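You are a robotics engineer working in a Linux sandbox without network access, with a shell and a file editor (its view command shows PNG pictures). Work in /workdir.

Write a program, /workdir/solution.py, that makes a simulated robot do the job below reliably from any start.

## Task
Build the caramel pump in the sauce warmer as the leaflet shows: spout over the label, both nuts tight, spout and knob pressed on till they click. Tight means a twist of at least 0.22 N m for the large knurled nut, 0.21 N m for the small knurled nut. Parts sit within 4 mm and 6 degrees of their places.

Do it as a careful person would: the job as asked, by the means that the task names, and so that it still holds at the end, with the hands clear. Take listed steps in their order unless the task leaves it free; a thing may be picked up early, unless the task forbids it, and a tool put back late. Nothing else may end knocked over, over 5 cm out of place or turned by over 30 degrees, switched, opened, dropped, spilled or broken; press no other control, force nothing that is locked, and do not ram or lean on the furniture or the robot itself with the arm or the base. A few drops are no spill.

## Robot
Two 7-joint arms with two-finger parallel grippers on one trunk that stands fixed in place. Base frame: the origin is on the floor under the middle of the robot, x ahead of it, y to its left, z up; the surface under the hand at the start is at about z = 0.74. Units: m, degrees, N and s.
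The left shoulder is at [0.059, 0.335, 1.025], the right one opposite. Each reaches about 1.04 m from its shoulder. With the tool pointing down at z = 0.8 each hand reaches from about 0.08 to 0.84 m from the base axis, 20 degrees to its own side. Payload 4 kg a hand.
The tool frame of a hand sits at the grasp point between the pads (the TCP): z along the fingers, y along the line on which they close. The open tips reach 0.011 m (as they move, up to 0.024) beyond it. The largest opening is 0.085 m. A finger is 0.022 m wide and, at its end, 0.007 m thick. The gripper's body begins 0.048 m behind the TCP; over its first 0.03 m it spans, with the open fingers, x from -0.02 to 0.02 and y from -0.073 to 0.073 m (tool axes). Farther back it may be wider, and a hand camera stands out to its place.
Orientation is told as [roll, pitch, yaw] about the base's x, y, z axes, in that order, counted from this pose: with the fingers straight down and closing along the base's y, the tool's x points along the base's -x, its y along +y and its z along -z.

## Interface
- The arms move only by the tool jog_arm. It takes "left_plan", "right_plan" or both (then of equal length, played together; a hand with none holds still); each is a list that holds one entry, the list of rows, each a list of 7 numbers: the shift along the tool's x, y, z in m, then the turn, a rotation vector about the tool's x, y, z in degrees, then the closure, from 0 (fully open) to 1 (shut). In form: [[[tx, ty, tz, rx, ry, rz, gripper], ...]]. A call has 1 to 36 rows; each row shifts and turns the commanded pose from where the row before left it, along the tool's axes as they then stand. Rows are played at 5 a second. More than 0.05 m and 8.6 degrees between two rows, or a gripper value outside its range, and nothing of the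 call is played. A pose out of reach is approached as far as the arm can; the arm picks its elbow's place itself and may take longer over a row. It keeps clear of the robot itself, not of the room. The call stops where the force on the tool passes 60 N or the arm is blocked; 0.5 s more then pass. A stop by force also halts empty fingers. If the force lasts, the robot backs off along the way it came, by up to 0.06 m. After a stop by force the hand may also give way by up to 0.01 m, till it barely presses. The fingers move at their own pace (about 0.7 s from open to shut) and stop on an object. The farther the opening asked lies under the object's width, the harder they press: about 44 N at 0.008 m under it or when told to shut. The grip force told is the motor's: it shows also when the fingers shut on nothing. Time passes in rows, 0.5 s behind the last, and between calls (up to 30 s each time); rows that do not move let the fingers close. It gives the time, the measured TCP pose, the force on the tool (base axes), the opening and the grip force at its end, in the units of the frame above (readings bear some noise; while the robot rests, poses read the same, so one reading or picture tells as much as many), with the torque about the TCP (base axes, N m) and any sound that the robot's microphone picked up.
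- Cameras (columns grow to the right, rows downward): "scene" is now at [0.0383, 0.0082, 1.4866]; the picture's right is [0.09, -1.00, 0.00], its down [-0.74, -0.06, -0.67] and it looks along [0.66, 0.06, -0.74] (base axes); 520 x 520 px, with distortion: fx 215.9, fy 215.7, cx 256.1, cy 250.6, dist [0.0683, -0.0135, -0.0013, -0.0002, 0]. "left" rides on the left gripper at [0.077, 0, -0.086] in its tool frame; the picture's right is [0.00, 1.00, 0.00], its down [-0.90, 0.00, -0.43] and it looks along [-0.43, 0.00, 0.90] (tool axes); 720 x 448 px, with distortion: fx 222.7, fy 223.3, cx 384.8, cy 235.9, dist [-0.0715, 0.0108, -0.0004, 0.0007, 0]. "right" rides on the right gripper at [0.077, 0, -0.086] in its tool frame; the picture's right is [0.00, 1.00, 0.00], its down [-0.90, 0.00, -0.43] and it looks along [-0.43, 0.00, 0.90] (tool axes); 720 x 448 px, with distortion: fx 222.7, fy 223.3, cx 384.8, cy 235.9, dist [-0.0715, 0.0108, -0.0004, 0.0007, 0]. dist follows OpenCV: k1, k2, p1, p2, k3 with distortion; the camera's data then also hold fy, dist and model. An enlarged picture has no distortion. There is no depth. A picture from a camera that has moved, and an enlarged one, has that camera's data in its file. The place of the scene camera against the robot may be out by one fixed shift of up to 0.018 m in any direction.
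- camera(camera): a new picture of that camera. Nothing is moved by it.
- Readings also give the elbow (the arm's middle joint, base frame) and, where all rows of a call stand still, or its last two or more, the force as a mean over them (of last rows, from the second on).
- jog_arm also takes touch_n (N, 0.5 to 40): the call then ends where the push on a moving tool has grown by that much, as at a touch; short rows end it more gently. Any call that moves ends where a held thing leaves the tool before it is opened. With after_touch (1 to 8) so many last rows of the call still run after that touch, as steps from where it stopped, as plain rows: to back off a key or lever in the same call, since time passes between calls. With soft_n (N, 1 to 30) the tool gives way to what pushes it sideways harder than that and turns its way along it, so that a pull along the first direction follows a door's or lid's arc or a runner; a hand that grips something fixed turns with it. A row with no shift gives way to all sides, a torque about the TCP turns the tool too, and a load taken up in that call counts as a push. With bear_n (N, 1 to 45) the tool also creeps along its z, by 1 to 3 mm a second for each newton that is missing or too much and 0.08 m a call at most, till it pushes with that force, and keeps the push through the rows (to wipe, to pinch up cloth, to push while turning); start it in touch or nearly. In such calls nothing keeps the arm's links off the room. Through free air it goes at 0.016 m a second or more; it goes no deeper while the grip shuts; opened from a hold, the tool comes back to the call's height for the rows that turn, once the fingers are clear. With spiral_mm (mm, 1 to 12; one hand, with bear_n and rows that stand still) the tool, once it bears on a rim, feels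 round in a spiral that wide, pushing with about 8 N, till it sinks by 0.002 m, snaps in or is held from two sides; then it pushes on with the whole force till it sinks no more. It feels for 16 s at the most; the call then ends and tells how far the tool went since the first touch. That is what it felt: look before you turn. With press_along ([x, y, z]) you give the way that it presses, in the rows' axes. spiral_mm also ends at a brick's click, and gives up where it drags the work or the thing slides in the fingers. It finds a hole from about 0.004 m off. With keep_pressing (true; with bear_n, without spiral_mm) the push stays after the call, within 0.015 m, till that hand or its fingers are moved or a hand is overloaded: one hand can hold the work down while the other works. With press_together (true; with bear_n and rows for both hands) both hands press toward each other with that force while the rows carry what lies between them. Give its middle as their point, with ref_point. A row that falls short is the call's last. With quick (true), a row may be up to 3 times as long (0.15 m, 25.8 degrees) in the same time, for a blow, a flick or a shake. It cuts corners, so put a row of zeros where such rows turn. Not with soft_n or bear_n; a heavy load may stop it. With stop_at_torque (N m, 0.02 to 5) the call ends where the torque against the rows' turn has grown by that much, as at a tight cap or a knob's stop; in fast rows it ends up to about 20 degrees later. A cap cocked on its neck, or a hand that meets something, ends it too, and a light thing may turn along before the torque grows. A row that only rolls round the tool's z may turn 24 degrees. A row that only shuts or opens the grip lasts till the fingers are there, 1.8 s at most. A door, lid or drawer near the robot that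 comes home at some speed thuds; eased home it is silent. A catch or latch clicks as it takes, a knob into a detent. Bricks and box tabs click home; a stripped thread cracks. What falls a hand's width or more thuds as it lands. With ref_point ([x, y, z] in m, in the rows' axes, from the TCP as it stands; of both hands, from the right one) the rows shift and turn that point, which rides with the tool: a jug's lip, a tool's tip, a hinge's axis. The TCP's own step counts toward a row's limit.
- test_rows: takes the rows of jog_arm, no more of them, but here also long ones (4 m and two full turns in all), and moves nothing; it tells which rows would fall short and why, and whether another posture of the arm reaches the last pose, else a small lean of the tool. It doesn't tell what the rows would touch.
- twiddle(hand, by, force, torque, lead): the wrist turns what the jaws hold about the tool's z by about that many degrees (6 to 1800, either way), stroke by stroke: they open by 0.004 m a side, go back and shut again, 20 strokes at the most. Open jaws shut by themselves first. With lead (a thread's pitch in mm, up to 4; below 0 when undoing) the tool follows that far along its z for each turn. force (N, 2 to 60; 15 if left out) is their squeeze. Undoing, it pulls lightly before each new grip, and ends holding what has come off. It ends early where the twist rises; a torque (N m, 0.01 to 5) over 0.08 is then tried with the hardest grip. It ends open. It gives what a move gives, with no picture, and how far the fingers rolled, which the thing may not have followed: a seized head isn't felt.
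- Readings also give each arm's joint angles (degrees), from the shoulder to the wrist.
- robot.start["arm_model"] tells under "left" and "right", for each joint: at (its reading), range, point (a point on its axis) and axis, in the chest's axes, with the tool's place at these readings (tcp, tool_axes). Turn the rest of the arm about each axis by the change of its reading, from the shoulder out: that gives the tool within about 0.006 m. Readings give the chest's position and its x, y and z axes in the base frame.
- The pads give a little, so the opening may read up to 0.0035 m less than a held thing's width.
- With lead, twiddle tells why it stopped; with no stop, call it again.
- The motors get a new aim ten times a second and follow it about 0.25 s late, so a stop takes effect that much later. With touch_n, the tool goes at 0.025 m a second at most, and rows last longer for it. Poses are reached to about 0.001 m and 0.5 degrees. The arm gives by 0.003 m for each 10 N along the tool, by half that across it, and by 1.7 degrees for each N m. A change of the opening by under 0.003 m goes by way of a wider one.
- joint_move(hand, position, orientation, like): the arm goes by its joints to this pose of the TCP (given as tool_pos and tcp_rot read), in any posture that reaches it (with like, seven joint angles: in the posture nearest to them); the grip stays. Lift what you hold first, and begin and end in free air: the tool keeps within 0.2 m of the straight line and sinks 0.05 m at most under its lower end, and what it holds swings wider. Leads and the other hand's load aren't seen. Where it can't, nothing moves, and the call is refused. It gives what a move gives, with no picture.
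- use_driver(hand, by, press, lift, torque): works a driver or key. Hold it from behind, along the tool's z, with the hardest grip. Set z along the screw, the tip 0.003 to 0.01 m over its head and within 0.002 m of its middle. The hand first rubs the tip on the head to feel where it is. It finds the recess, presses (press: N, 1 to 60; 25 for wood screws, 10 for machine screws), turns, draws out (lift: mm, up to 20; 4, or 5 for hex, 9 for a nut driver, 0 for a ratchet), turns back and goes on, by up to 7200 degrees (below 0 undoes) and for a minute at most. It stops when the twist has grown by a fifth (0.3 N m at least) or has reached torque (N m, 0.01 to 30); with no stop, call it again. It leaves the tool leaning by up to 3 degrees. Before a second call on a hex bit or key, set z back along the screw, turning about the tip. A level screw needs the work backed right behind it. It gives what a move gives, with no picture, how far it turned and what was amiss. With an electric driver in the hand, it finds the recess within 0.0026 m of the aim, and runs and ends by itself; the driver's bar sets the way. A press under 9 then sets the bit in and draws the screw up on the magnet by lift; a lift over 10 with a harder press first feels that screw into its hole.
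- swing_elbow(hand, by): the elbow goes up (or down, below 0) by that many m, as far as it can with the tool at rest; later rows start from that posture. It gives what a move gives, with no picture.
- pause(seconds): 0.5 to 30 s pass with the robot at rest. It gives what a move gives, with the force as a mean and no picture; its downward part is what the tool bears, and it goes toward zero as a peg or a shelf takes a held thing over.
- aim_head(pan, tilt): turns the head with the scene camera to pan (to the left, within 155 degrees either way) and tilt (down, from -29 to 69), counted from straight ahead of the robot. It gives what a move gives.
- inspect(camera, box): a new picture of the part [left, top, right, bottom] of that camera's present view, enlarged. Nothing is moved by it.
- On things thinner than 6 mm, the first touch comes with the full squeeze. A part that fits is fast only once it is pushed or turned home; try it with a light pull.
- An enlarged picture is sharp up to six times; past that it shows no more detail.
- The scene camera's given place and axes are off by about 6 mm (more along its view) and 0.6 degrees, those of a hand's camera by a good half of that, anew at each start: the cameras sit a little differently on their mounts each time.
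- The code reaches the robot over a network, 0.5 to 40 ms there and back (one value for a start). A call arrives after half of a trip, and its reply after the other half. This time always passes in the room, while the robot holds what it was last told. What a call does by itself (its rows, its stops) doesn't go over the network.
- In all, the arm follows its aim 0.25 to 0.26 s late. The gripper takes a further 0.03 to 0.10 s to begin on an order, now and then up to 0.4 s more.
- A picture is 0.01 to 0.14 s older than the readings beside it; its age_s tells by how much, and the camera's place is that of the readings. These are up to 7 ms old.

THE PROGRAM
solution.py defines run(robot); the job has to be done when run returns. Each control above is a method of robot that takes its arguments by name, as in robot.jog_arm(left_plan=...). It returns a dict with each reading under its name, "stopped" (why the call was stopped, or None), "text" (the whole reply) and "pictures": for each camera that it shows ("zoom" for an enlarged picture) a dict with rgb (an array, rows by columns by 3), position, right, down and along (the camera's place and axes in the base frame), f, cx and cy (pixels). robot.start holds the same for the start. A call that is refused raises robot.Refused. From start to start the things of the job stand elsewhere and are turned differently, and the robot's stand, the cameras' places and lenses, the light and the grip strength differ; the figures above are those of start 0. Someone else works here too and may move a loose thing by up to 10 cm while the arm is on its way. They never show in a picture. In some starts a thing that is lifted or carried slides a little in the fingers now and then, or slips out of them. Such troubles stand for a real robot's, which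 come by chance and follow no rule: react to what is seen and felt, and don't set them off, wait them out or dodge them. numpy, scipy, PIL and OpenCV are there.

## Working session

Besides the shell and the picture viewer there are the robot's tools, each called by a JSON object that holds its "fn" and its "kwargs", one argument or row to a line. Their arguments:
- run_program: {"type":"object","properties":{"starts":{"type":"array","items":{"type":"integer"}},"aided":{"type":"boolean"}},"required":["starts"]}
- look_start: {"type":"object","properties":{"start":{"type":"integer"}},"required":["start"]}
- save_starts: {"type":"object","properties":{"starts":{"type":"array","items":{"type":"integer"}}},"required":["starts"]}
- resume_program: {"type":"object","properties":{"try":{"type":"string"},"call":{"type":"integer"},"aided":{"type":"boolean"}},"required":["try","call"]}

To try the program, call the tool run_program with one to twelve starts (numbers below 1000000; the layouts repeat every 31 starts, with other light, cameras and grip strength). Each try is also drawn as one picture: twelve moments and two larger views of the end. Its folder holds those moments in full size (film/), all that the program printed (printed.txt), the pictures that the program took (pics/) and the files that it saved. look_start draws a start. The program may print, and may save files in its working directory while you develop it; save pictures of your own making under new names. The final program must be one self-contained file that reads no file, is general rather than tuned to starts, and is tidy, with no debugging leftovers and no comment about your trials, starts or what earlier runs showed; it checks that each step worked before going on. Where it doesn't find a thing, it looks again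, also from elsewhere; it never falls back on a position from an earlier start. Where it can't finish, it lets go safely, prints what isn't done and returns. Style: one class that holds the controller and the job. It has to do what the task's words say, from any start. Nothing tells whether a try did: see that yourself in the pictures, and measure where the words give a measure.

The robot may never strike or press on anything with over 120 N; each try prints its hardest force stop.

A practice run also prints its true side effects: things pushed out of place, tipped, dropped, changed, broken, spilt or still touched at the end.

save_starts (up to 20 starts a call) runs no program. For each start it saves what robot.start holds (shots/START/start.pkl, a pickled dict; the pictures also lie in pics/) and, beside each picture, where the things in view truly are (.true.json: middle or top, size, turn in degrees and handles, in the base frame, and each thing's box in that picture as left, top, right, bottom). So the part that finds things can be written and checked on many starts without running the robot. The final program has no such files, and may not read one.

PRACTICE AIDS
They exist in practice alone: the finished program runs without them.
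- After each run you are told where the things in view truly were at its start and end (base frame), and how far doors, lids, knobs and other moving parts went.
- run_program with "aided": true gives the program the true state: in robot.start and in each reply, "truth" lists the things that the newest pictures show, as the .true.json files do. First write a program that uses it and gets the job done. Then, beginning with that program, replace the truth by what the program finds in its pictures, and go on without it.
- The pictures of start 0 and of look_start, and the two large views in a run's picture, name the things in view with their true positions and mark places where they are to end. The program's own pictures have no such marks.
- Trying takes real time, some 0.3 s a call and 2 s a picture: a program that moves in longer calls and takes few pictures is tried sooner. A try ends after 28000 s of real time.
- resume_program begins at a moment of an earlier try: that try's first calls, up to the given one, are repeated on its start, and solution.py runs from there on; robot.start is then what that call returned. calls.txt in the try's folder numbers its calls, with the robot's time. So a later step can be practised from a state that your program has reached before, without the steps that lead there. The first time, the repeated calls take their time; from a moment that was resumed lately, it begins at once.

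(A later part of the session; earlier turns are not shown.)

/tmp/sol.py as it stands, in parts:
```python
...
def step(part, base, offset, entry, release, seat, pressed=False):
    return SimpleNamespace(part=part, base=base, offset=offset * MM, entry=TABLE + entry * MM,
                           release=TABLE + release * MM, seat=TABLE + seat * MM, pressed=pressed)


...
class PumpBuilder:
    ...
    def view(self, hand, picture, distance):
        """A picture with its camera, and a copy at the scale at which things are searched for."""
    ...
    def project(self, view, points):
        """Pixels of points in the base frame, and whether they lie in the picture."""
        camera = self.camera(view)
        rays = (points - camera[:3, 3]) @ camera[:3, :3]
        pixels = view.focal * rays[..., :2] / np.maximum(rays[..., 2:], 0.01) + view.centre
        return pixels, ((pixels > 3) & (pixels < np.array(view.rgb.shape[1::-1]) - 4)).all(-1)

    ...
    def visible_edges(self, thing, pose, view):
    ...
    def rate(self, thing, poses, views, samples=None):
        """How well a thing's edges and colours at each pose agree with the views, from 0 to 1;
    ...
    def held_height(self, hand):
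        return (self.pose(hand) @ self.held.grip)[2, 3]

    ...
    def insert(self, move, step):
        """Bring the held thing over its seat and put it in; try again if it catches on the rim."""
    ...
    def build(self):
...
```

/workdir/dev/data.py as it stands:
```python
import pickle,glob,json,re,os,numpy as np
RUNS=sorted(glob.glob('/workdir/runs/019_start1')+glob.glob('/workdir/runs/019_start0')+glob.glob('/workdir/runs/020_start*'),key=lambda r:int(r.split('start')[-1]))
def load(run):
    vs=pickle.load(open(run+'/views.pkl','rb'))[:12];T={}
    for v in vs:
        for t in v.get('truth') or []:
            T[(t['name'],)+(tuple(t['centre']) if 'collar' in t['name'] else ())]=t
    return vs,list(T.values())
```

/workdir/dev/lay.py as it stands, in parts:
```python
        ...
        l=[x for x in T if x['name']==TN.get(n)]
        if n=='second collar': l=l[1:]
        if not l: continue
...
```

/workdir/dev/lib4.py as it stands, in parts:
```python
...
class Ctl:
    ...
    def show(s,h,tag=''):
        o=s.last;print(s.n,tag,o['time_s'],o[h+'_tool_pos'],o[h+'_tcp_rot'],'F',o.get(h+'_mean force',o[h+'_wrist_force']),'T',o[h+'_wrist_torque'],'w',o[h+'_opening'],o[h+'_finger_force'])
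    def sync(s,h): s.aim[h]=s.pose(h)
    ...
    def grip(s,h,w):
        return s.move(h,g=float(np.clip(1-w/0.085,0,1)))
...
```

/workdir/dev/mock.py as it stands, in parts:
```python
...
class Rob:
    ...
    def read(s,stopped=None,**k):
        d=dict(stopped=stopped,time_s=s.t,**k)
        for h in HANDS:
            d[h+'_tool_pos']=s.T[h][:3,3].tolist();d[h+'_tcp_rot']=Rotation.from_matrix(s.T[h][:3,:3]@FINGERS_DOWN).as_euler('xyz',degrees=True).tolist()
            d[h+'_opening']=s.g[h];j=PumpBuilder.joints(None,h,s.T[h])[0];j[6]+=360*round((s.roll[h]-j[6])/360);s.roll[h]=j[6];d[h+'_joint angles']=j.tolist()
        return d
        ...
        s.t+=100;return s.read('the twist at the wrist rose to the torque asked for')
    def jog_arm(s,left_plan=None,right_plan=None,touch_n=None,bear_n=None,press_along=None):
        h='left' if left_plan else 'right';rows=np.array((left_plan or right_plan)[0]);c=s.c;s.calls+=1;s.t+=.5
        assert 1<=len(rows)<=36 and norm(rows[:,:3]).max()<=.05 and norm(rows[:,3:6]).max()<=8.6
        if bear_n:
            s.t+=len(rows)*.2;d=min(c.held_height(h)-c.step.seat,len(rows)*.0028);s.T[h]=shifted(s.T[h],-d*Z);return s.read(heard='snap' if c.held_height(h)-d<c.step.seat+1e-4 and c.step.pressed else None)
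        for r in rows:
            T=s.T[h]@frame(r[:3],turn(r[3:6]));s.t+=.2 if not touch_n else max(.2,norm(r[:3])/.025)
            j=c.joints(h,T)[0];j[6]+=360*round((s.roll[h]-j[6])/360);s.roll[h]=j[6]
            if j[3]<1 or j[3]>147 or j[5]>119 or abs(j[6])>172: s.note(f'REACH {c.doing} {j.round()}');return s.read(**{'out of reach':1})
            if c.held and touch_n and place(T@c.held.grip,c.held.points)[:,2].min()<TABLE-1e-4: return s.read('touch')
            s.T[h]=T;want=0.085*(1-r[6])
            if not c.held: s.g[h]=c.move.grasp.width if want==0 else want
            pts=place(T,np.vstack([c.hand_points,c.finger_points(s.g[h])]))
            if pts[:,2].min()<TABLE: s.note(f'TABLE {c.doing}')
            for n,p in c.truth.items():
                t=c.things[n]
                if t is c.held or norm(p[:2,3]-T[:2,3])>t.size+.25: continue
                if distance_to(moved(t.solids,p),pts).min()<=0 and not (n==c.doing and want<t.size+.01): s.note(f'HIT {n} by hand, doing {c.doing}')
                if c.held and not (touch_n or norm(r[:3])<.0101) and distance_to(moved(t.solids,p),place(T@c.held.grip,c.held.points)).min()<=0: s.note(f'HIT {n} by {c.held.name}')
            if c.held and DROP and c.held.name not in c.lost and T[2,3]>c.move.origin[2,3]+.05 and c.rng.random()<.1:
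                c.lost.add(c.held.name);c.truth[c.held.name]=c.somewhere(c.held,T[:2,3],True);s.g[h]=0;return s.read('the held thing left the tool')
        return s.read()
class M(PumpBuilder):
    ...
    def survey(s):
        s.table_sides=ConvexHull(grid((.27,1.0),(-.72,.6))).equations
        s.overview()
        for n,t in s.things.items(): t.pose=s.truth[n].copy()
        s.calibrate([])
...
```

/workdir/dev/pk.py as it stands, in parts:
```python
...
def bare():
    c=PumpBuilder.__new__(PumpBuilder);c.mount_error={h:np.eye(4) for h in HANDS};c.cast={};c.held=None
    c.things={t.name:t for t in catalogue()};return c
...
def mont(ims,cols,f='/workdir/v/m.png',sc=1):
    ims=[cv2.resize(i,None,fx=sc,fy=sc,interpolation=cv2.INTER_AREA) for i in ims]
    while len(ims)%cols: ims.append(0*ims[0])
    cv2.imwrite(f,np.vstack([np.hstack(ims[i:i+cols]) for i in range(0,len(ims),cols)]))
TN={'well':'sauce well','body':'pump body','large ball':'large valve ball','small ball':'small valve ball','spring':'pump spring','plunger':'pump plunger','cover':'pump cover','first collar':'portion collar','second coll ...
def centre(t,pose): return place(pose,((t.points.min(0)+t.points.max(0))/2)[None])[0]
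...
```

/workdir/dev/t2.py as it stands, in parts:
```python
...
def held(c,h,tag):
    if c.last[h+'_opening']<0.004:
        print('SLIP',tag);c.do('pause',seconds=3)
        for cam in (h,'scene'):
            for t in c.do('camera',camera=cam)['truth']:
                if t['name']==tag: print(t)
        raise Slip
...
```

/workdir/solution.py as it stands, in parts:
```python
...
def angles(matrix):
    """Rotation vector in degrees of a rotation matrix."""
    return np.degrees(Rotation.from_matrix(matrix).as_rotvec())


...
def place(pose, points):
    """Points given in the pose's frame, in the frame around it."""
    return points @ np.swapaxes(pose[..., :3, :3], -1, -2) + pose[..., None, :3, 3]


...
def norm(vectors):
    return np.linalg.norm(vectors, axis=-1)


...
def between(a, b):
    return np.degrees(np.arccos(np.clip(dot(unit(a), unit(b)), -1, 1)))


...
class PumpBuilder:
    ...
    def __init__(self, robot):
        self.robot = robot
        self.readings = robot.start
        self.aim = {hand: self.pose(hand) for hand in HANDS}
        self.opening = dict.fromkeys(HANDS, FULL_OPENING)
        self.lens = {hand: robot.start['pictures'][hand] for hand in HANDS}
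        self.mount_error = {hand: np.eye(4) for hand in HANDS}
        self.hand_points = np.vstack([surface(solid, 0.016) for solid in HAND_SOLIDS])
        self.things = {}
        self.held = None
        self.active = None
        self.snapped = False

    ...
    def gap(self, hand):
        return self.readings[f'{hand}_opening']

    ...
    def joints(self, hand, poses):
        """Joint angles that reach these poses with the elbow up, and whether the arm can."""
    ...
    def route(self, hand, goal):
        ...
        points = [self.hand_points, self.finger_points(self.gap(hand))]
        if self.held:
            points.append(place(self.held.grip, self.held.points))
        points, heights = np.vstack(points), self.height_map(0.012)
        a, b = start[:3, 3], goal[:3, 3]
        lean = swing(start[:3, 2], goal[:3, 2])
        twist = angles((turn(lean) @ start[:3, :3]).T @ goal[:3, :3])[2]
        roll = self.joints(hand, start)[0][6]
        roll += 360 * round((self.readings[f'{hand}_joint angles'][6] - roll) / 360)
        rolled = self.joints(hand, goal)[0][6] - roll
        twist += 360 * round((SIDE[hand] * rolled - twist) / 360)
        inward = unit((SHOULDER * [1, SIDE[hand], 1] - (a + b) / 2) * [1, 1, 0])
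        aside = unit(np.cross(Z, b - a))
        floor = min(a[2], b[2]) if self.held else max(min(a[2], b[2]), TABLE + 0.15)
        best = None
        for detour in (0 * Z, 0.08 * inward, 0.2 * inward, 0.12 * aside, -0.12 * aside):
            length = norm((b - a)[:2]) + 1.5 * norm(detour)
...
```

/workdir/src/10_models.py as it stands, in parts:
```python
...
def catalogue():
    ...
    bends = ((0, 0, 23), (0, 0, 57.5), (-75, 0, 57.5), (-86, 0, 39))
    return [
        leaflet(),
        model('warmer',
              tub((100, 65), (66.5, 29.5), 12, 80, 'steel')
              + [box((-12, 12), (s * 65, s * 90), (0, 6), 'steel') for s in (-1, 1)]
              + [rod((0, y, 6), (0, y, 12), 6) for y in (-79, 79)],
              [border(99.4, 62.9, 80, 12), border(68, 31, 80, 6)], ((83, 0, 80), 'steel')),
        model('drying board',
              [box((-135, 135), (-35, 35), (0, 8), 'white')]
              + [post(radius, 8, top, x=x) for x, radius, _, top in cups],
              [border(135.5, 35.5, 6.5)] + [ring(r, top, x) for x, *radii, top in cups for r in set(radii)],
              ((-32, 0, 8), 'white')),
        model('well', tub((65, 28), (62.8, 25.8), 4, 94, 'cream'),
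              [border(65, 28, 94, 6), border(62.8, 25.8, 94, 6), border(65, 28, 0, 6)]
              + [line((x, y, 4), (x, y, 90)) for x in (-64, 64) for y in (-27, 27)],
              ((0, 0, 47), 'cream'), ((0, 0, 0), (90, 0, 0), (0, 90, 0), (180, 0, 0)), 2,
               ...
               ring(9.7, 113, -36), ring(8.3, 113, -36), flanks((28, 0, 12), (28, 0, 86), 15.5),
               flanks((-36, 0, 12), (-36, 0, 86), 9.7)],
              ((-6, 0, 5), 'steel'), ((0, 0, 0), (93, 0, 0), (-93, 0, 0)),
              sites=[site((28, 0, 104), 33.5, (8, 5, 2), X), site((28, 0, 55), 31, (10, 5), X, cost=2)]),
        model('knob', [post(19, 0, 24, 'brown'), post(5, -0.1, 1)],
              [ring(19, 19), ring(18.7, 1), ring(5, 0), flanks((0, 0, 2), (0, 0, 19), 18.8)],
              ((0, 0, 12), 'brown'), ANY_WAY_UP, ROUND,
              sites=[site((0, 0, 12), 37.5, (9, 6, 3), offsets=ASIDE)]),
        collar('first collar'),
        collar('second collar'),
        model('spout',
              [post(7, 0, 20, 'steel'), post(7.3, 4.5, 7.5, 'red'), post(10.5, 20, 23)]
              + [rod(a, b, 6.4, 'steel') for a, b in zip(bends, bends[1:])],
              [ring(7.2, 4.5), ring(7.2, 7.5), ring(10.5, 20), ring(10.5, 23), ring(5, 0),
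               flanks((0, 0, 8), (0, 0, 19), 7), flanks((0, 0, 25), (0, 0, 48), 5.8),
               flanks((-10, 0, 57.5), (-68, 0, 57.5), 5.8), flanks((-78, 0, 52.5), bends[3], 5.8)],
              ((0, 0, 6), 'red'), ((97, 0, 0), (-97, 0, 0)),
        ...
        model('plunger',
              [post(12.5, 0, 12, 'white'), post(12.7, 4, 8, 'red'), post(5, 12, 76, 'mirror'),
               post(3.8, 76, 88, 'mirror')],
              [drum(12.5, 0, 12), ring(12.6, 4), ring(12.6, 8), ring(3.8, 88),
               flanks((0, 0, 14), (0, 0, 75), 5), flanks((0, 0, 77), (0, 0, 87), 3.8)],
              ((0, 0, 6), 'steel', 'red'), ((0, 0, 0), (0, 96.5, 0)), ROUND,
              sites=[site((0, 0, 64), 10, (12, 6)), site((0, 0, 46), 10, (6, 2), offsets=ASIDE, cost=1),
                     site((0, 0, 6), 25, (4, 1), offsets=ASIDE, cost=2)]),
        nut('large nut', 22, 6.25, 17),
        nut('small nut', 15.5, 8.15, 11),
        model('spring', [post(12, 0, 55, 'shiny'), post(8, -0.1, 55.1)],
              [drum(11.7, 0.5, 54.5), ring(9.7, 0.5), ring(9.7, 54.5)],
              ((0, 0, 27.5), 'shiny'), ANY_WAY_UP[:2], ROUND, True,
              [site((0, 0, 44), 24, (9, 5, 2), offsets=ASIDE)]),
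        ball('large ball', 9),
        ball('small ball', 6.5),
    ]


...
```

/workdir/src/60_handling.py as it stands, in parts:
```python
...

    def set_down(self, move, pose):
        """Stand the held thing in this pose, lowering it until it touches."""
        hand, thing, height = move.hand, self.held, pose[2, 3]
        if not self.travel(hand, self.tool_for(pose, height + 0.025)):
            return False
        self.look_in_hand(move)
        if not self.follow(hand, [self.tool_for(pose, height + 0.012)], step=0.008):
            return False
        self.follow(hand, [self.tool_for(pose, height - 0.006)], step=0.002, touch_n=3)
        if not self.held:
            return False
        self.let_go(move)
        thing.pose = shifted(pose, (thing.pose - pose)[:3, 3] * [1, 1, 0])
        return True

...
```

View /workdir/v/m.png

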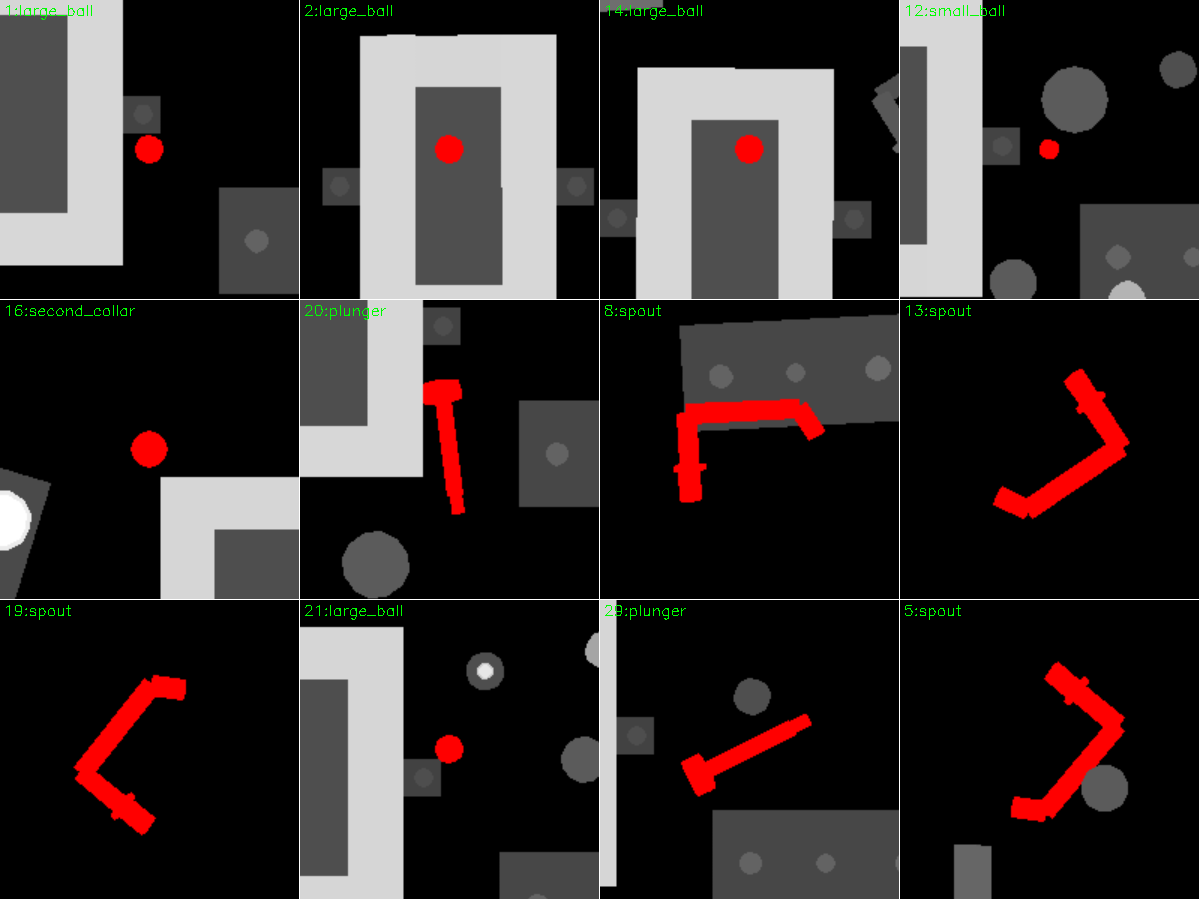

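```bash
cd /workdir && ls runs/020_start20/pics | head -8; cat runs/020_start20/pics/$(ls runs/020_start20/pics | grep zoom | grep json | head -1) | tr -d '\n '; echo; df -h /workdir | tail -1; du -sh runs; python3 - <<'E'
import pickle
v=pickle.load(open('/workdir/runs/020_start20/views.pkl','rb'))
print(v[0].keys());print(v[3]['truth'][:2])
E
grep -n "out of reach" -r dev/lib4.py runs/018_start93/printed.txt | head -3
```

```text
000_left.json
000_left.png
000_right.json
000_right.png
000_scene.json
000_scene.png
008_zoom.json
008_zoom.png
{"position":[0.3998,0.4183,1.17],"right":[-0.0008,-1.0,0.0033],"down":[-0.9728,0.0015,0.2313],"along":[-0.2313,-0.003,-0.9728],"f":568.3,"cx":367.1,"cy":381.5,"age_s":0.104}
/dev/vda        252G  2.2G   79G   3% /
727M	runs
dict_keys(['position', 'right', 'down', 'along', 'f', 'cx', 'cy', 'age_s', 'rgb', 'hand', 'tag', 'tool', 'gap', 'truth'])
[{'name': 'sauce well', 'centre': [0.568, 0.114, 0.787], 'size': [0.056, 0.13, 0.094], 'yaw': -169.0, 'tilt': 0, 'foot_top_z': [0.74, 0.834]}, {'name': 'pump body', 'centre': [0.727, 0.135, 0.796], 'size': [0.048, 0.122, 0.113], 'yaw': 166.0, 'tilt': 0, 'foot_top_z': [0.74, 0.853]}]
```

```bash
cd /workdir/dev && cat > log.py <<'E'


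# ======================================================================= development wrapper
import sys,pickle,time,traceback,os
np.set_printoptions(suppress=True,precision=1,linewidth=200)
TN={'well':'sauce well','body':'pump body','large ball':'large valve ball','small ball':'small valve ball','spring':'pump spring','plunger':'pump plunger','cover':'pump cover','first collar':'portion collar','second collar':'portion collar','large nut':'large knurled nut','small nut':'small knurled nut','spout':'pump spout','knob':'brown pump knob','drying board':'drying board','leaflet':'leaflet'}
CFG={}
class Done(Exception): pass
class Dev(PumpBuilder):
    n=0;truth=();nv=0;depth=0
    def say(s,*a): print(f'{s.n} {s.readings["time_s"]:.0f}s',*a)
    def call(s,control,**k):
        s.n+=1
        r=super().call(control,**k)
        if r.get('truth'): s.truth=r['truth']
        if control!='inspect' and (r.get('stopped') or r.get('heard') or any('reach' in x for x in r)):
            s.say('  !',control,{a:b for a,b in k.items() if 'plan' not in a and a!='press_along'},str(r.get('stopped'))[:90],r.get('heard') or '',[x for x in r if 'reach' in x] or '',sys._getframe(2).f_code.co_name)
        s.trace.write(repr((s.n,control,sys._getframe(2).f_code.co_name,{a:b for a,b in k.items() if 'plan' not in a},{a:b for a,b in r.items() if a in('time_s','stopped','heard') or s.active and a.startswith(s.active)}))+'\n')
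        return r
    def err(s,t,pose=None):
        pose=t.pose if pose is None else pose
        l=[x for x in s.truth if x['name']==TN.get(t.name)]
        if pose is None or not l: return '-'
        c=place(pose,t.centre[None])[0];x=min(l,key=lambda x:norm(c-x['centre']))
        o=f"err{(c-x['centre'])*1e3} tilt {between(pose[:3,2],Z):.1f}/{x['tilt']}"
        if t.name in('well','body','cover'): o+=f" yaw{(np.degrees(np.arctan2(pose[1,0],pose[0,0]))-x['yaw'])%180-90:.1f}"
        return o
    def snap(s,hand,points,margin=0.03):
        v=super().snap(hand,points,margin);s.nv+=1
        tag=[];f=sys._getframe(1)
        while f and len(tag)<5: tag.append(f.f_code.co_name);f=f.f_back
        d={k:x for k,x in vars(v).items() if k not in('rgb','maps','sharp')}
        pickle.dump(dict(n=s.n,tag=tag,view=d,png=cv2.imencode('.png',v.sharp)[1],poses={n:t.pose for n,t in s.things.items()},held=s.held and s.held.name,grip=s.held and s.held.grip,
            tool=s.pose(hand),mount_error=dict(s.mount_error),cast=dict(s.cast),truth=s.truth,built=list(s.built),points=points.mean(0),sides=s.table_sides),s.dump);s.dump.flush()
        return v
    def take_stock(s,names,views,any_way_up=False):
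        super().take_stock(names,views,any_way_up)
        s.say('stock',' '.join(f"{n[0]+n[-3:]}:{'/'.join('%.0f'%(100*r) for r,_ in s.things[n].leads[:1])}" for n in names))
    def calibrate(s,views):
        super().calibrate(views);w=s.things['warmer'].pose
        s.say('calib',w[:3,3]*1e3,angles(w[:3,:3]),*[f"{e[:3,3]*1e3}{angles(e[:3,:3])*10}" for e in s.mount_error.values()])
    def study(s,t,pose):
        ok=super().study(t,pose)
        s.say('study',t.name,ok,*((f'{s.rate(t,t.pose[None],t.views)[0]:.2f}','moved',(t.pose-pose)[:3,3]*1e3,s.err(t)) if ok else (pose[:3,3]*1e3,s.err(t,pose))));return ok
    def plan(s,t,goal=None,rise=0.):
        t0=time.process_time();m=super().plan(t,goal,rise);a,b=t.pose@m.take,m.end@m.leave
        s.say('plan',t.name,m.hand,'final' if m.final else 'relay',m.end[:3,3]*1e3,f'tilt {between(a[:3,2],-Z):.0f}>{between(b[:3,2],-Z):.0f} pad',m.grasp.pad*1e3,f'{time.process_time()-t0:.0f}s');return m
    def pick(s,t,m):
        ok=super().pick(t,m);s.say('pick',t.name,ok,f'gap {s.gap(m.hand)*1e3:.1f}',s.err(t,m.origin) if ok else '');return ok
    def look_in_hand(s,m):
        t=s.held;g=t.grip;super().look_in_hand(m);T=s.pose(m.hand)
        s.say('inhand',t.name,'shift',(place(t.grip,t.centre[None])-place(g,t.centre[None]))[0]*1e3,'turn',angles(t.grip[:3,:3]@g[:3,:3].T),s.err(t,T@t.grip))
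    def lower(s,hand,step,pose,over_rod):
        ok=super().lower(hand,step,pose,over_rod);s.say('lower',step.part,ok,f'h-seat {(s.held_height(hand)-step.seat)*1e3:.1f}' if s.held else 'lost',s.readings[hand+'_wrist_force']);return ok
    def set_down(s,m,pose):
        ok=super().set_down(m,pose);s.say('set_down',ok);return ok
    def review(s,step,h):
        ok=super().review(step,h);t=s.things[step.part]
        s.say('review',t.name,ok,f'dz {(t.pose[2,3]-h)*1e3:.1f}' if t.pose is not None else '',s.err(t),*[f'|{n} {s.err(s.things[n])}' for n in('body','plunger') if n in s.built]);return ok
    def travel(s,hand,goal):
        ok=super().travel(hand,goal)
        if not ok: s.say('  travel failed',sys._getframe(1).f_code.co_name,hand,goal[:3,3]*1e3,s.joints(hand,goal)[0].round(),s.readings[hand+'_joint angles'])
        return ok
    def survey(s):
        if 'resume' not in CFG: return super().survey()
        d=pickle.load(open(CFG['resume'],'rb'))
        for n,x in d.pop('things').items(): vars(s.things[n]).update(x)
        vars(s).update(d);s.skip=list(s.built)
    skip=()
    def install(s,step):
        if step.part in s.skip: return
        d={k:v for k,v in vars(s).items() if k in('aim','opening','lens','mount_error','cast','table_sides','built','active','n')}
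        d['things']={n:dict(pose=t.pose,last_seen=t.last_seen,leads=t.leads) for n,t in s.things.items()}
        pickle.dump(d,open(f'state_{s.n}.pkl','wb'));s.say('=====',step.part,f'cpu {time.process_time()-s.t0:.0f}')
        if step.part==CFG.get('until'): raise Done
        super().install(step)
    def tighten(s,step):
        if step.part in s.skip: return True
        ok=super().tighten(step);s.say('tighten',ok);return ok
def run(robot):
    out=sys.stdout;sys.stdout=open('log.txt','w',buffering=1)
    c=Dev(robot);c.dump=open('views.pk','wb');c.trace=open('trace.txt','w',buffering=1);c.t0=time.process_time()
    try: c.build()
    except Done: pass
    except Exception: traceback.print_exc(file=sys.stdout)
    c.say('end',f'cpu {time.process_time()-c.t0:.0f}',c.nv,'pics');sys.stdout=out
    print(open('log.txt').read()[-200:])
E
cat > mk.sh <<'E'
#!/bin/bash
# usage: mk.sh "CFG=dict(...)" [extra.py]
cd /workdir; cat src/*.py dev/log.py $2 > solution.py; echo "$1" >> solution.py; python3 -c "import ast;ast.parse(open('solution.py').read())"
E
chmod +x mk.sh; ./mk.sh "CFG=dict(until='spring')"
```

```text
(no output)
```

{"fn": "run_program", "kwargs": {
  "starts": [0,3,5,22],
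  "aided": true
}}

```text
start 0: the program ran to its end; ended at 467 s after 213 calls; force stops 0; side effects: none; picture: runs/021_start0/film.png
truly, at the start (base frame, m): sauce well middle [0.406, 0.068, 0.787], turned -169.0 degrees; pump body middle [0.546, 0.436, 0.796], turned -117.0 degrees; large valve ball middle [0.453, -0.092, 0.749], turned 60.0 degrees; small valve ball middle [0.747, -0.206, 0.746], turned -148.0 degrees; pump spring middle [0.391, -0.178, 0.767], turned -170.0 degrees; pump plunger middle [0.642, -0.25, 0.784], turned 129.0 degrees; pump cover middle [0.564, 0.218, 0.745], turned -97.0 degrees; portion collar middle [0.739, -0.046, 0.746], turned -73.0 degrees; portion collar middle [0.591, -0.137, 0.746], turned -7.0 degrees; large knurled nut middle [0.859, -0.206, 0.749], turned -64.0 degrees; small knurled nut middle [0.661, -0.106, 0.749], turned -123.0 degrees; pump spout middle [0.683, -0.363, 0.749], turned 128.0 degrees; brown pump knob middle [0.818, -0.102, 0.752], turned 34.0 degrees; drying board middle [0.525, -0.225, 0.753], turned -90.0 degrees
truly, at the end (base frame, m): sauce well middle [0.476, 0.165, 0.787], turned -105.0 degrees; pump body middle [0.546, 0.436, 0.796], turned -117.0 degrees; large valve ball middle [0.453, -0.092, 0.749], turned 60.0 degrees; pump spring middle [0.391, -0.178, 0.767], turned -170.0 degrees; pump plunger middle [0.642, -0.25, 0.784], turned 129.0 degrees; pump cover middle [0.564, 0.219, 0.745], turned -97.0 degrees; portion collar middle [0.739, -0.046, 0.746], turned -73.0 degrees; portion collar middle [0.591, -0.137, 0.746], turned -7.0 degrees; large knurled nut middle [0.859, -0.206, 0.749], turned -64.0 degrees; small knurled nut middle [0.661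, -0.106, 0.749], turned -123.0 degrees; pump spout middle [0.683, -0.363, 0.749], turned 128.0 degrees; brown pump knob middle [0.818, -0.102, 0.752], turned 34.0 degrees
he well would not go into its place. Not done: well, body, small ball, large ball, spring, plunger, cover, small nut, large nut, spout, first collar, second collar, knob.
213 467s end cpu 104 49 pics

start 3: the program ran to its end; ended at 258 s after 96 calls; force stops 0; side effects: none; picture: runs/021_start3/film.png
truly, at the start (base frame, m): sauce well middle [0.497, 0.122, 0.787], turned -93.0 degrees; pump body middle [0.633, 0.243, 0.796], turned 88.0 degrees; large valve ball middle [0.555, -0.391, 0.757], turned -136.0 degrees; small valve ball middle [0.673, 0.106, 0.746], turned 42.0 degrees; pump spring middle [0.636, -0.092, 0.767], turned 156.0 degrees; pump plunger middle [0.667, -0.172, 0.784], turned -77.0 degrees; pump cover middle [0.51, 0.445, 0.745], turned 16.0 degrees; portion collar middle [0.674, -0.268, 0.746], turned 56.0 degrees; portion collar middle [0.71, -0.423, 0.746], turned -125.0 degrees; large knurled nut middle [0.8, -0.1, 0.749], turned 132.0 degrees; small knurled nut middle [0.409, 0.013, 0.749], turned 22.0 degrees; pump spout middle [0.425, -0.109, 0.749], turned -173.0 degrees; brown pump knob middle [0.76, -0.301, 0.752], turned 81.0 degrees; drying board middle [0.565, -0.315, 0.753], turned -99.0 degrees; leaflet middle [0.834, 0.247, 0.873], turned -90.0 degrees
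truly, at the end (base frame, m): sauce well middle [0.497, 0.122, 0.787], turned -93.0 degrees; pump body middle [0.633, 0.243, 0.796], turned 88.0 degrees; large valve ball middle [0.555, -0.391, 0.757], turned -136.0 degrees; small valve ball middle [0.673, 0.106, 0.746], turned 42.0 degrees; pump spring middle [0.636, -0.092, 0.767], turned 156.0 degrees; pump plunger middle [0.667, -0.172, 0.784], turned -77.0 degrees; pump cover middle [0.51, 0.445, 0.745], turned 16.0 degrees; portion collar middle [0.674, -0.268, 0.746], turned 56.0 degrees; portion collar middle [0.71, -0.423, 0.746], turned -125.0 degrees; large knurled nut middle [0.8, -0.1, 0.749], turned 132.0 degrees; small knurled nut middle [0.409, 0.013, 0.749], turned 22.0 degrees; pump spout middle [0.425, -0.109, 0.749], turned -173.0 degrees; brown pump knob middle [0.76, -0.301, 0.752], turned 81.0 degrees
at takes the large ball to its place. Not done: well, body, small ball, large ball, spring, plunger, cover, small nut, large nut, spout, first collar, second collar, knob.
96 258s end cpu 197 43 pics

start 5: the program ran to its end; ended at 391 s after 185 calls; force stops 0; side effects: none; picture: runs/021_start5/film.png
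truly, at the start (base frame, m): sauce well middle [0.517, 0.015, 0.787], turned -49.0 degrees; pump body middle [0.607, 0.19, 0.796], turned 12.0 degrees; large valve ball middle [0.555, -0.141, 0.749], turned 119.0 degrees; small valve ball middle [0.488, -0.471, 0.746], turned 129.0 degrees; pump spring middle [0.676, -0.275, 0.752], turned 89.0 degrees; pump plunger middle [0.473, -0.239, 0.784], turned -148.0 degrees; pump cover middle [0.618, 0.371, 0.745], turned 15.0 degrees; portion collar middle [0.51, -0.191, 0.746], turned 111.0 degrees; portion collar middle [0.845, -0.476, 0.746], turned 146.0 degrees; large knurled nut middle [0.754, -0.194, 0.749], turned -114.0 degrees; small knurled nut middle [0.742, -0.363, 0.749], turned 136.0 degrees; pump spout middle [0.769, -0.326, 0.749], turned 50.0 degrees; brown pump knob middle [0.658, -0.507, 0.752], turned -100.0 degrees; drying board middle [0.605, -0.31, 0.753], turned -91.0 degrees; leaflet middle [0.809, 0.24, 0.873], turned -92.0 degrees
truly, at the end (base frame, m): sauce well middle [0.661, -0.059, 0.799], turned -90.0 degrees; pump body middle [0.661, -0.06, 0.812], turned -90.0 degrees; large valve ball middle [0.689, -0.059, 0.775], turned 74.0 degrees; small valve ball middle [0.624, -0.059, 0.772], turned 114.0 degrees; pump spring middle [0.676, -0.275, 0.752], turned 89.0 degrees; pump plunger middle [0.473, -0.239, 0.784], turned -148.0 degrees; pump cover middle [0.618, 0.371, 0.745], turned 15.0 degrees; portion collar middle [0.51, -0.191, 0.746], turned 111.0 degrees; portion collar middle [0.845, -0.476, 0.746], turned 146.0 degrees; large knurled nut middle [0.754, -0.194, 0.749], turned -114.0 degrees; small knurled nut middle [0.742, -0.363, 0.749], turned 136.0 degrees; pump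 spout middle [0.769, -0.326, 0.749], turned 50.0 degrees; brown pump knob middle [0.658, -0.507, 0.752], turned -100.0 degrees; drying board middle [0.605, -0.31, 0.753], turned -91.0 degrees; leaflet middle [0.809, 0.24, 0.873], turned -92.0 degrees
 {} None thud  set_fingers
185 391s review large ball True dz 0.0 err[ 0.8 -1.1  0. ] tilt 0.0/3 |body err[ 0.7  0.1 -2.7] tilt 0.3/0 yaw0.1
185 391s ===== spring cpu 110
185 391s end cpu 110 49 pics

start 22: the program ran to its end; ended at 338 s after 160 calls; force stops 0; side effects: none; picture: runs/021_start22/film.png
truly, at the start (base frame, m): sauce well middle [0.651, -0.026, 0.787], turned 10.0 degrees; pump body middle [0.459, 0.063, 0.796], turned 67.0 degrees; large valve ball middle [0.792, -0.239, 0.749], turned -53.0 degrees; small valve ball middle [0.426, -0.202, 0.746], turned 15.0 degrees; pump spring middle [0.518, -0.371, 0.752], turned 105.0 degrees; pump plunger middle [0.462, -0.123, 0.784], turned -5.0 degrees; pump cover middle [0.603, 0.147, 0.745], turned -143.0 degrees; portion collar middle [0.765, -0.508, 0.746], turned 28.0 degrees; portion collar middle [0.597, -0.496, 0.746], turned 88.0 degrees; large knurled nut middle [0.761, -0.222, 0.749], turned 116.0 degrees; small knurled nut middle [0.554, -0.61, 0.749], turned -55.0 degrees; pump spout middle [0.754, -0.306, 0.749], turned -80.0 degrees; brown pump knob middle [0.656, -0.342, 0.752], turned 11.0 degrees; drying board middle [0.463, -0.446, 0.753], turned -83.0 degrees
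truly, at the end (base frame, m): sauce well middle [0.611, -0.161, 0.799], turned -90.0 degrees; pump body middle [0.61, -0.161, 0.812], turned -90.0 degrees; small valve ball middle [0.575, -0.161, 0.772], turned 19.0 degrees; pump spring middle [0.518, -0.371, 0.752], turned 105.0 degrees; pump plunger middle [0.462, -0.123, 0.784], turned -5.0 degrees; pump cover middle [0.603, 0.147, 0.745], turned -143.0 degrees; portion collar middle [0.765, -0.508, 0.746], turned 28.0 degrees; portion collar middle [0.597, -0.496, 0.746], turned 88.0 degrees; large knurled nut middle [0.761, -0.222, 0.749], turned 116.0 degrees; small knurled nut middle [0.554, -0.61, 0.749], turned -55.0 degrees; pump spout middle [0.754, -0.306, 0.749], turned -80.0 degrees; brown pump knob middle [0.656, -0.342, 0.752], turned 11.0 degrees; drying board middle [0.463, -0.446, 0.753], turned -83.0 degrees; red tape gun middle [0.418, 0.794, 0.769], turned -70.0 degrees
} None thud  set_fingers
160 338s review large ball True dz 0.0 err[-1.1 -0.1  0. ] tilt 0.0/148 |body err[-1.3  0.2 -0.9] tilt 0.9/0 yaw0.2
160 338s ===== spring cpu 108
160 338s end cpu 108 43 pics
```

```bash
cd /workdir/runs; for s in 0 3 5 22; do echo "--- $s"; cut -c1-190 021_start$s/log.txt | head -42; done
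```

```text
--- 0
29 50s stock llet:83 wmer:81
29 50s stock well:73 body:88
46 108s calib [610.5  39.5 740.2] [-0.1 -0.1  0.1] [0.7 0.7 1.9][-2.3  1.3 -3. ] [ 0.7  1.3 -1.4][ 2.3  1.6 -2.1]
46 108s stock llet:81 dard:85 well:76 cver:78 body:89 knob:79 flar:83 slar:82 sout:51 pger:71 lnut:90 snut:68 sing:84 lall:55 sall:47
49 148s study spout True 0.62 moved [-1.2 -0.4  0. ] err[-2.3  0.2  0.5] tilt 96.5/97
51 152s study large ball False [454.3 -94.4 740. ] err[ 1.3 -2.4 -0. ] tilt 0.0/0
55 160s study large ball False [ 746.3 -205.2  740. ] err[ 293.3 -113.2   -0. ] tilt 0.0/0
57 161s study large ball False [ 745.3 -201.5  740. ] err[ 292.3 -109.5   -0. ] tilt 0.0/0
59 165s study large ball True 0.72 moved [-0.6 -0.7 -0. ] err[ 0.   0.1 -0. ] tilt 0.0/0
61 169s study small ball True 0.82 moved [1.3 2.5 0. ] err[ 0.7 -0.3  0.5] tilt 0.0/0
61 169s ===== well cpu 90
63 173s study well True 0.74 moved [20.9 76.2 93.8] err[-0.6  2.3  0. ] tilt 179.9/0 yaw0.1
63 173s plan well right relay [380.  93. 805.] tilt 30>60 pad [ 0.  0. 12.] 2s
73 190s pick well True gap 55.9 err[  0.7   2.2 -22. ] tilt 179.8/0 yaw-0.0
75 197s inhand well shift [-2.7 -0.1  4.7] turn [-0.1  0.   0.2] err[-0.1  5.8 -2.1] tilt 90.0/90 yaw-86.4
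77 201s   ! jog_arm {'touch_n': 3} stopped in row 9 (right hand): the force on the tool changed by as much as was asked; the    set_down
79 204s set_down True
82 214s study well True 0.76 moved [-0.1 87.3 -0.2] err[-0.7 -1.2 -0. ] tilt 89.9/90 yaw6.5
82 214s plan well right final [610.4  39.6 752. ] tilt 60>30 pad [ 0.  0. 84.] 0s
92 235s pick well True gap 55.9 err[  1.7  -1.4 -18.5] tilt 90.6/90 yaw-23.4
93 238s   ! jog_arm {} stopped in row 12 (right hand): the held thing left the tool; the commanded pose is now th   travel
The well slipped out of the fingers.
93 238s   travel failed insert right [606.4  39.6 930.9] [ 43.  39.   0.  80.  31.  42. -63.] [5.1, 31.5, -38.7, 110.1, -17.7, 10.2, -72.3]
98 252s study well True 0.78 moved [0.3 0.4 0. ] err[ -2.8 -14.4  -6. ] tilt 0.0/19 yaw0.3
98 252s plan well left final [610.4  39.6 752. ] tilt 0>0 pad [ 0.  0. 84.] 0s
105 260s   ! jog_arm {'touch_n': 6} stopped in row 7 (left hand): the force on the tool changed by as much as was asked; the c   pick
The fingers did not close on the well.
107 262s pick well False gap 64.5 
109 263s study well True 0.79 moved [-0.1 -0.9 -0. ] err[ -2.1 -11.1  -5. ] tilt 0.0/15 yaw-0.2
109 263s plan well right final [610.4  39.6 752. ] tilt 0>0 pad [ 0.  0. 84.] 0s
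The fingers did not close on the well.
121 286s pick well False gap 63.9 
124 298s study well True 0.73 moved [ 0.5 -0.9  0. ] err[-1.  -7.6 -5. ] tilt 0.0/13 yaw0.1
124 298s plan well right final [610.4  39.6 752. ] tilt 0>0 pad [ 0.  0. 84.] 0s
The fingers did not close on the well.
138 322s pick well False gap 64.6 
141 334s study well True 0.75 moved [-0.2 -0.6  0. ] err[-0.6 -8.2 -4. ] tilt 0.0/12 yaw-0.1
141 334s plan well left final [610.4  39.6 752. ] tilt 20>20 pad [ 0.  0. 84.] 0s
The fingers did not close on the well.
151 347s pick well False gap 64.8 
153 349s study well True 0.62 moved [-0.3 -0.3 -0. ] err[-0.4 -5.9 -4. ] tilt 0.0/12 yaw0.6
153 349s plan well left final [610.4  39.6 752. ] tilt 0>0 pad [45.  0. 80.] 0s
--- 3
29 50s stock llet:89 wmer:82
29 50s stock well:53 body:84
46 112s calib [609.6 -10.6 739.9] [-0.1 -0.  -0.1] [-2.   0.9  1.4][0.8 0.3 2.2] [ 2.2  1.1 -2.9][-1.6 -2.9  2.1]
46 112s stock llet:86 dard:64 well:47 cver:85 body:81 knob:77 flar:69 slar:65 sout:54 pger:64 lnut:69 snut:61 sing:59 lall:47 sall:26
48 146s study well True 0.85 moved [-0.1  0.4 -0. ] err[-0.2 -0.1  0. ] tilt 179.6/0 yaw-0.2
51 154s study spout True 0.47 moved [ 0.1 -1.5  1.2] err[-2.2 -3.   0.3] tilt 97.5/97
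53 158s study large ball False [671.3 102.7 740. ] err[116.3 493.7  -8. ] tilt 0.0/9
57 164s study large ball False [670.9 104.2 740. ] err[115.9 495.2  -8. ] tilt 0.0/9
59 165s study large ball False [671.3 100.1 740. ] err[116.3 491.1  -8. ] tilt 0.0/9
85 208s stock dard:59 well:42 cver:72 body:85 knob:76 flar:61 slar:56 sout:47 pger:82 lnut:83 snut:87 sing:56 lall:33 sall:39
87 243s study large ball False [671.  103.6 740. ] err[116.  494.6  -8. ] tilt 0.0/9
89 245s study large ball False [671.6 107.  740. ] err[116.6 498.   -8. ] tilt 0.0/9
91 247s study large ball True 0.26 moved [ 0.5 -4.2 -0. ] err[ 58.9 458.    3.7] tilt 0.0/9
93 249s study small ball True 0.61 moved [ 0.1  0.6 -0. ] err[ 0.2 -1.   0.5] tilt 0.0/0
95 250s study large ball True 0.27 moved [-0.8  0.1 -0. ] err[ 58.1 458.1   3.7] tilt 0.0/9
Stopped, as no grasp was found that takes the large ball to its place. Not done: well, body, small ball, large ball, spring, plunger, cover, small nut, large nut, spout, first collar, second
96 258s end cpu 197 43 pics
--- 5
29 54s stock llet:94 wmer:65
29 54s stock well:60 body:88
46 109s calib [660.7 -60.1 739.9] [0.  0.  0.1] [-0.8  0.  -0.5][-2.   2.8 -1.1] [ 6.1  1.1 -0.2][ 2.  -2.  -1.5]
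46 109s stock llet:84 dard:80 well:74 cver:83 body:87 knob:87 flar:92 slar:86 sout:54 pger:81 lnut:78 snut:59 sing:48 lall:54 sall:61
48 151s   ! jog_arm {} None  ['left hand out of reach, approached as far as the arm can'] travel
52 166s study spout True 0.54 moved [-1.3 -1.1  0.6] err[ 0.9 -0.2  0.4] tilt 96.6/97
54 169s study spring True 0.50 moved [-55.7   1.5   0.1] err[ 0.5 -0.3 -0.1] tilt 90.0/90
56 173s study large ball True 0.69 moved [ 0.  -1.2 -0. ] err[ 1.7 -0.7  0. ] tilt 0.0/0
58 176s study small ball True 0.60 moved [-1.3 -0.2 -0. ] err[-1.3  1.   0.5] tilt 0.0/0
58 176s ===== well cpu 98
60 181s study well True 0.72 moved [-0.3 -0.4 -0. ] err[ 0.8 -1.3  0.4] tilt 0.1/0 yaw0.3
60 181s plan well right final [660.7 -60.2 752. ] tilt 0>0 pad [ 0.  0. 84.] 2s
68 192s pick well True gap 55.9 err[ -0.1  -0.4 -19.6] tilt 0.1/0 yaw0.3
70 195s inhand well shift [ 0.2 -0.2 -0.1] turn [0.  0.5 0. ] err[ 0.3 -0.   0.3] tilt 0.4/1 yaw-0.2
80 211s lower well True h-seat 1.1 [-5.7, -0.1, 4.8]
86 220s review well False dz -3.6 err[ 1.2  1.1 -3.6] tilt 1.1/0 yaw0.1
The well does not sit in its place.
88 224s study well True 0.64 moved [ 0.1 -0.1  0. ] err[ 1.3  1.1 -3.6] tilt 1.1/0 yaw0.2
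88 224s plan well right final [660.7 -60.2 752. ] tilt 1>0 pad [ 0.  0. 84.] 0s
99 237s pick well True gap 55.9 err[  1.5   0.1 -22.6] tilt 1.1/0 yaw0.1
101 238s inhand well shift [-0.5  0.  -0. ] turn [ 0.  -0.9 -0. ] err[ 0.4 -0.  -3.6] tilt 1.0/1 yaw0.0
104 247s lower well True h-seat -0.0 [-0.5, 0.8, -0.5]
110 255s review well True dz -3.1 err[ 1.5 -0.8 -3.1] tilt 0.4/0 yaw0.2
110 255s ===== body cpu 104
113 265s study body True 0.90 moved [-0.1  0.4 -0. ] err[0.2 0.1 0.6] tilt 0.0/0 yaw0.4
113 265s plan body left final [661.5 -59.4 756. ] tilt 30>30 pad [ 28.   0. 104.] 1s
124 278s pick body True gap 31.3 err[  0.1   0.  -20.5] tilt 0.0/0 yaw0.4
126 283s inhand body shift [-0.  -0.8  0.2] turn [0.  0.4 0.2] err[ 0.9 -0.9 -0.6] tilt 0.4/0 yaw0.2
130 294s lower body True h-seat -0.6 [0.1, -0.8, 3.7]
136 304s review body True dz -3.4 err[ 1.6  0.4 -2.9] tilt 0.3/0 yaw-0.1
136 304s ===== small ball cpu 107
138 315s   ! jog_arm {} None  ['left hand out of reach, approached as far as the arm can'] travel
139 316s   ! jog_arm {} None  ['left hand out of reach, approached as far as the arm can'] travel
139 316s   travel failed park left [ 330.  560. 1080.] [-40.   6.   0.  94.   0.  80.  40.] [-33.3, 4.2, -0.9, 113.0, 175.4, -58.4, 175.1]
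143 335s study small ball True 0.62 moved [-0.4 -0.1 -0. ] err[-1.7  0.9  0.5] tilt 0.0/0
143 335s plan small ball right final [626.3 -59.8 869. ] tilt 0>0 pad [0.  0.  6.5] 1s
153 347s pick small ball True gap 12.7 err[ -0.9   0.  -20.5] tilt 0.0/0
155 352s inhand small ball shift [ 0.1 -0.   0. ] turn [ 0.  9. -0.] err[-1.5 -0.4 -0.2] tilt 9.0/0
159 356s lower small ball True h-seat 104.3 [-0.1, -0.1, 0.2]
160 357s   ! jog_arm {} None thud  set_fingers
165 364s review small ball True dz 0.0 err[ 2.3 -0.8 -0.5] tilt 0.0/82 |body err[ 1.  -0.1 -2.8] tilt 0.3/0 yaw0.3
165 364s ===== large ball cpu 109
--- 22
29 55s stock llet:88 wmer:80
29 55s stock well:71 body:84
46 107s calib [ 609.1 -159.9  739.8] [-0.1 -0.1  0. ] [ 1.   0.3 -3.1][ 2.1 -1.  -0.9] [-1.  -1.9 -2.4][-0.6  1.6  1.7]
46 107s stock llet:90 dard:79 well:70 cver:78 body:81 knob:80 flar:92 slar:88 sout:59 pger:63 lnut:83 snut:77 sing:46 lall:48 sall:59
48 148s   ! jog_arm {} None  ['left hand out of reach, approached as far as the arm can'] travel
49 149s   ! jog_arm {} None  ['left hand out of reach, approached as far as the arm can'] travel
49 149s   travel failed park left [ 330.  560. 1080.] [-40.   6.   0.  94.   0.  80.  40.] [-38.0, 4.5, -6.7, 114.3, 175.5, -58.0, 175.0]
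53 176s study spring True 0.42 moved [-1.1 -1.  -0.1] err[-1.5 -0.4 -0.1] tilt 89.9/90
55 180s study large ball True 0.80 moved [ 0.1  0.1 -0. ] err[-1.9 -0.3 -0. ] tilt 0.0/0
57 184s study small ball True 0.68 moved [ 0.8 -0.3 -0. ] err[ 1.  -1.   0.5] tilt 0.0/0
57 184s ===== well cpu 99
59 188s study well True 0.78 moved [-0.4 -0.   0. ] err[-0.7 -0.4  0.1] tilt 0.2/0 yaw0.4
59 188s plan well right final [ 608.9 -159.8  752. ] tilt 0>0 pad [ 0.  0. 84.] 1s
69 203s pick well True gap 55.8 err[ -0.6  -0.4 -19. ] tilt 0.2/0 yaw0.4
71 207s inhand well shift [-0.4 -0.1  0.2] turn [ 0.  -0.3  0.2] err[-0.8 -0.1  0.4] tilt 0.4/0 yaw0.0
77 220s lower well True h-seat 0.6 [-1.7, -2.0, 5.7]
83 228s review well True dz 0.1 err[-0.5  0.3  0.1] tilt 0.2/0 yaw0.0
83 228s ===== body cpu 102
85 232s study body True 0.90 moved [-0.3  0.  -0. ] err[-0.6  0.   0.6] tilt 0.1/0 yaw-0.3
85 232s plan body right final [ 609.6 -160.6  756. ] tilt 0>0 pad [ 28.   0. 104.] 1s
95 244s pick body True gap 31.2 err[  0.6  -0.  -19.4] tilt 0.1/0 yaw-0.2
97 249s inhand body shift [-0.6  0.6 -0.1] turn [0.  0.1 0.2] err[-0.7  0.4 -0.8] tilt 0.2/0 yaw0.2
105 265s lower body True h-seat -0.5 [-1.4, -0.6, 2.9]
111 276s review body True dz -1.6 err[-0.9  0.3 -1.1] tilt 1.0/0 yaw0.4
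111 276s ===== small ball cpu 105
113 280s study small ball True 0.61 moved [ 0.5 -0.3 -0. ] err[ 1.4 -1.3  0.5] tilt 0.0/0
113 280s plan small ball right final [ 573.8 -161.6  869. ] tilt 0>0 pad [0.  0.  6.5] 1s
123 292s pick small ball True gap 12.8 err[  1.6   0.4 -19.5] tilt 0.0/5
125 295s inhand small ball shift [-0.3 -0.  -0. ] turn [ 0. -0.  0.] err[ 1.1  0.4 -0.5] tilt 0.2/5
129 299s lower small ball True h-seat 104.9 [-0.3, 0.8, -1.1]
130 300s   ! jog_arm {} None thud  set_fingers
135 306s review small ball True dz 0.0 err[-1.2 -0.6 -0.5] tilt 0.0/37 |body err[-0.8  0.4 -1. ] tilt 1.0/0 yaw0.3
135 306s ===== large ball cpu 106
137 309s study large ball True 0.79 moved [-0.   0.2 -0. ] err[-1.9 -0.1 -0. ] tilt 0.0/0
137 309s plan large ball right final [ 637.9 -161.1  869. ] tilt 10>10 pad [0. 0. 9.] 1s
146 321s pick large ball True gap 17.6 err[ -0.6  -1.  -20. ] tilt 0.0/1
148 324s inhand large ball shift [-0.  0. -0.] turn [-0. -0. -0.] err[-1.1 -0.4 -0.5] tilt 0.2/0
154 330s lower large ball True h-seat 104.4 [0.5, -0.5, -0.5]
155 331s   ! jog_arm {} None thud  set_fingers
160 338s review large ball True dz 0.0 err[-1.1 -0.1  0. ] tilt 0.0/148 |body err[-1.3  0.2 -0.9] tilt 0.9/0 yaw0.2
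160 338s ===== spring cpu 108
160 338s end cpu 108 43 pics
```

```bash
cd /workdir/dev && cat >> pk.py <<'E'

def records(run):
    out=[];f=open(glob.glob(f'/workdir/runs/{run}')[0]+'/views.pk','rb')
    while True:
        try: out.append(SimpleNamespace(**pickle.load(f)))
        except EOFError: return out
def rview(r):
    v=SimpleNamespace(**r.view);v.sharp=cv2.imdecode(r.png,1);v.maps=None;v.explained=set()
    v.rgb=cv2.resize(v.sharp,None,fx=1/v.zoom,fy=1/v.zoom,interpolation=cv2.INTER_AREA);return v
def state(r,c=None):
    c=c or bare();c.mount_error=dict(r.mount_error);c.cast=dict(r.cast);c.table_sides=r.sides;c.built=list(r.built)
    for n,p in r.poses.items(): c.things[n].pose=p
    c.held=r.held and c.things[r.held]
    if c.held: c.held.grip=r.grip
    return c
def sharp(c,view,things=(),crop=None,half=150,scale=1):
    im=cv2.resize(view.sharp[:,:,::-1],None,fx=scale,fy=scale,interpolation=cv2.INTER_CUBIC);k=view.zoom*scale
    for t in things:
        if t.pose is None: continue
        for u in (c.project(view,c.visible_edges(t,t.pose,view)[0])[0]+.5)*k-.5: cv2.circle(im,tuple(int(round(x*8)) for x in u),6,(0,0,255),-1,cv2.LINE_AA,3)
    if crop is None: return cv2.resize(im,(720,450)) if scale==1 and im.shape[:2]!=(450,720) else im
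    u,w=np.clip((c.project(view,np.array(crop)[None])[0][0]+.5)*k,0,np.array(im.shape[1::-1])).astype(int)
    return cv2.copyMakeBorder(im,half,half,half,half,0)[w:w+2*half,u:u+2*half]
def tru(r,n,near=None):
    l=[x for x in r.truth if x['name']==TN.get(n)]
    return (min(l,key=lambda x:norm(np.array(x['centre'])-near)) if near is not None else l[0]) if l else None
E
cat > /tmp/a.py <<'E'
import sys;sys.path.insert(0,'/workdir/dev')
from pk import *
R=records('021_start5');ims=[]
for r in R:
    if 'review' in r.tag and r.n<140:
        c=state(r);v=rview(r);print(r.n,r.view['hand'],v.zoom,v.sharp.shape)
        ims.append(sharp(c,v,[c.things[n] for n in('warmer','well','body')]))
mont(ims[:2]+ims[4:],2,sc=1)
E
python3 /tmp/a.py
```

```text
84 right 1 (450, 720, 3)
86 right 1.3005572033138284 (450, 720, 3)
108 right 1 (450, 720, 3)
110 right 1.306122362508289 (450, 720, 3)
134 left 1.1671515430050898 (450, 720, 3)
136 left 1.170014363898495 (450, 720, 3)
```

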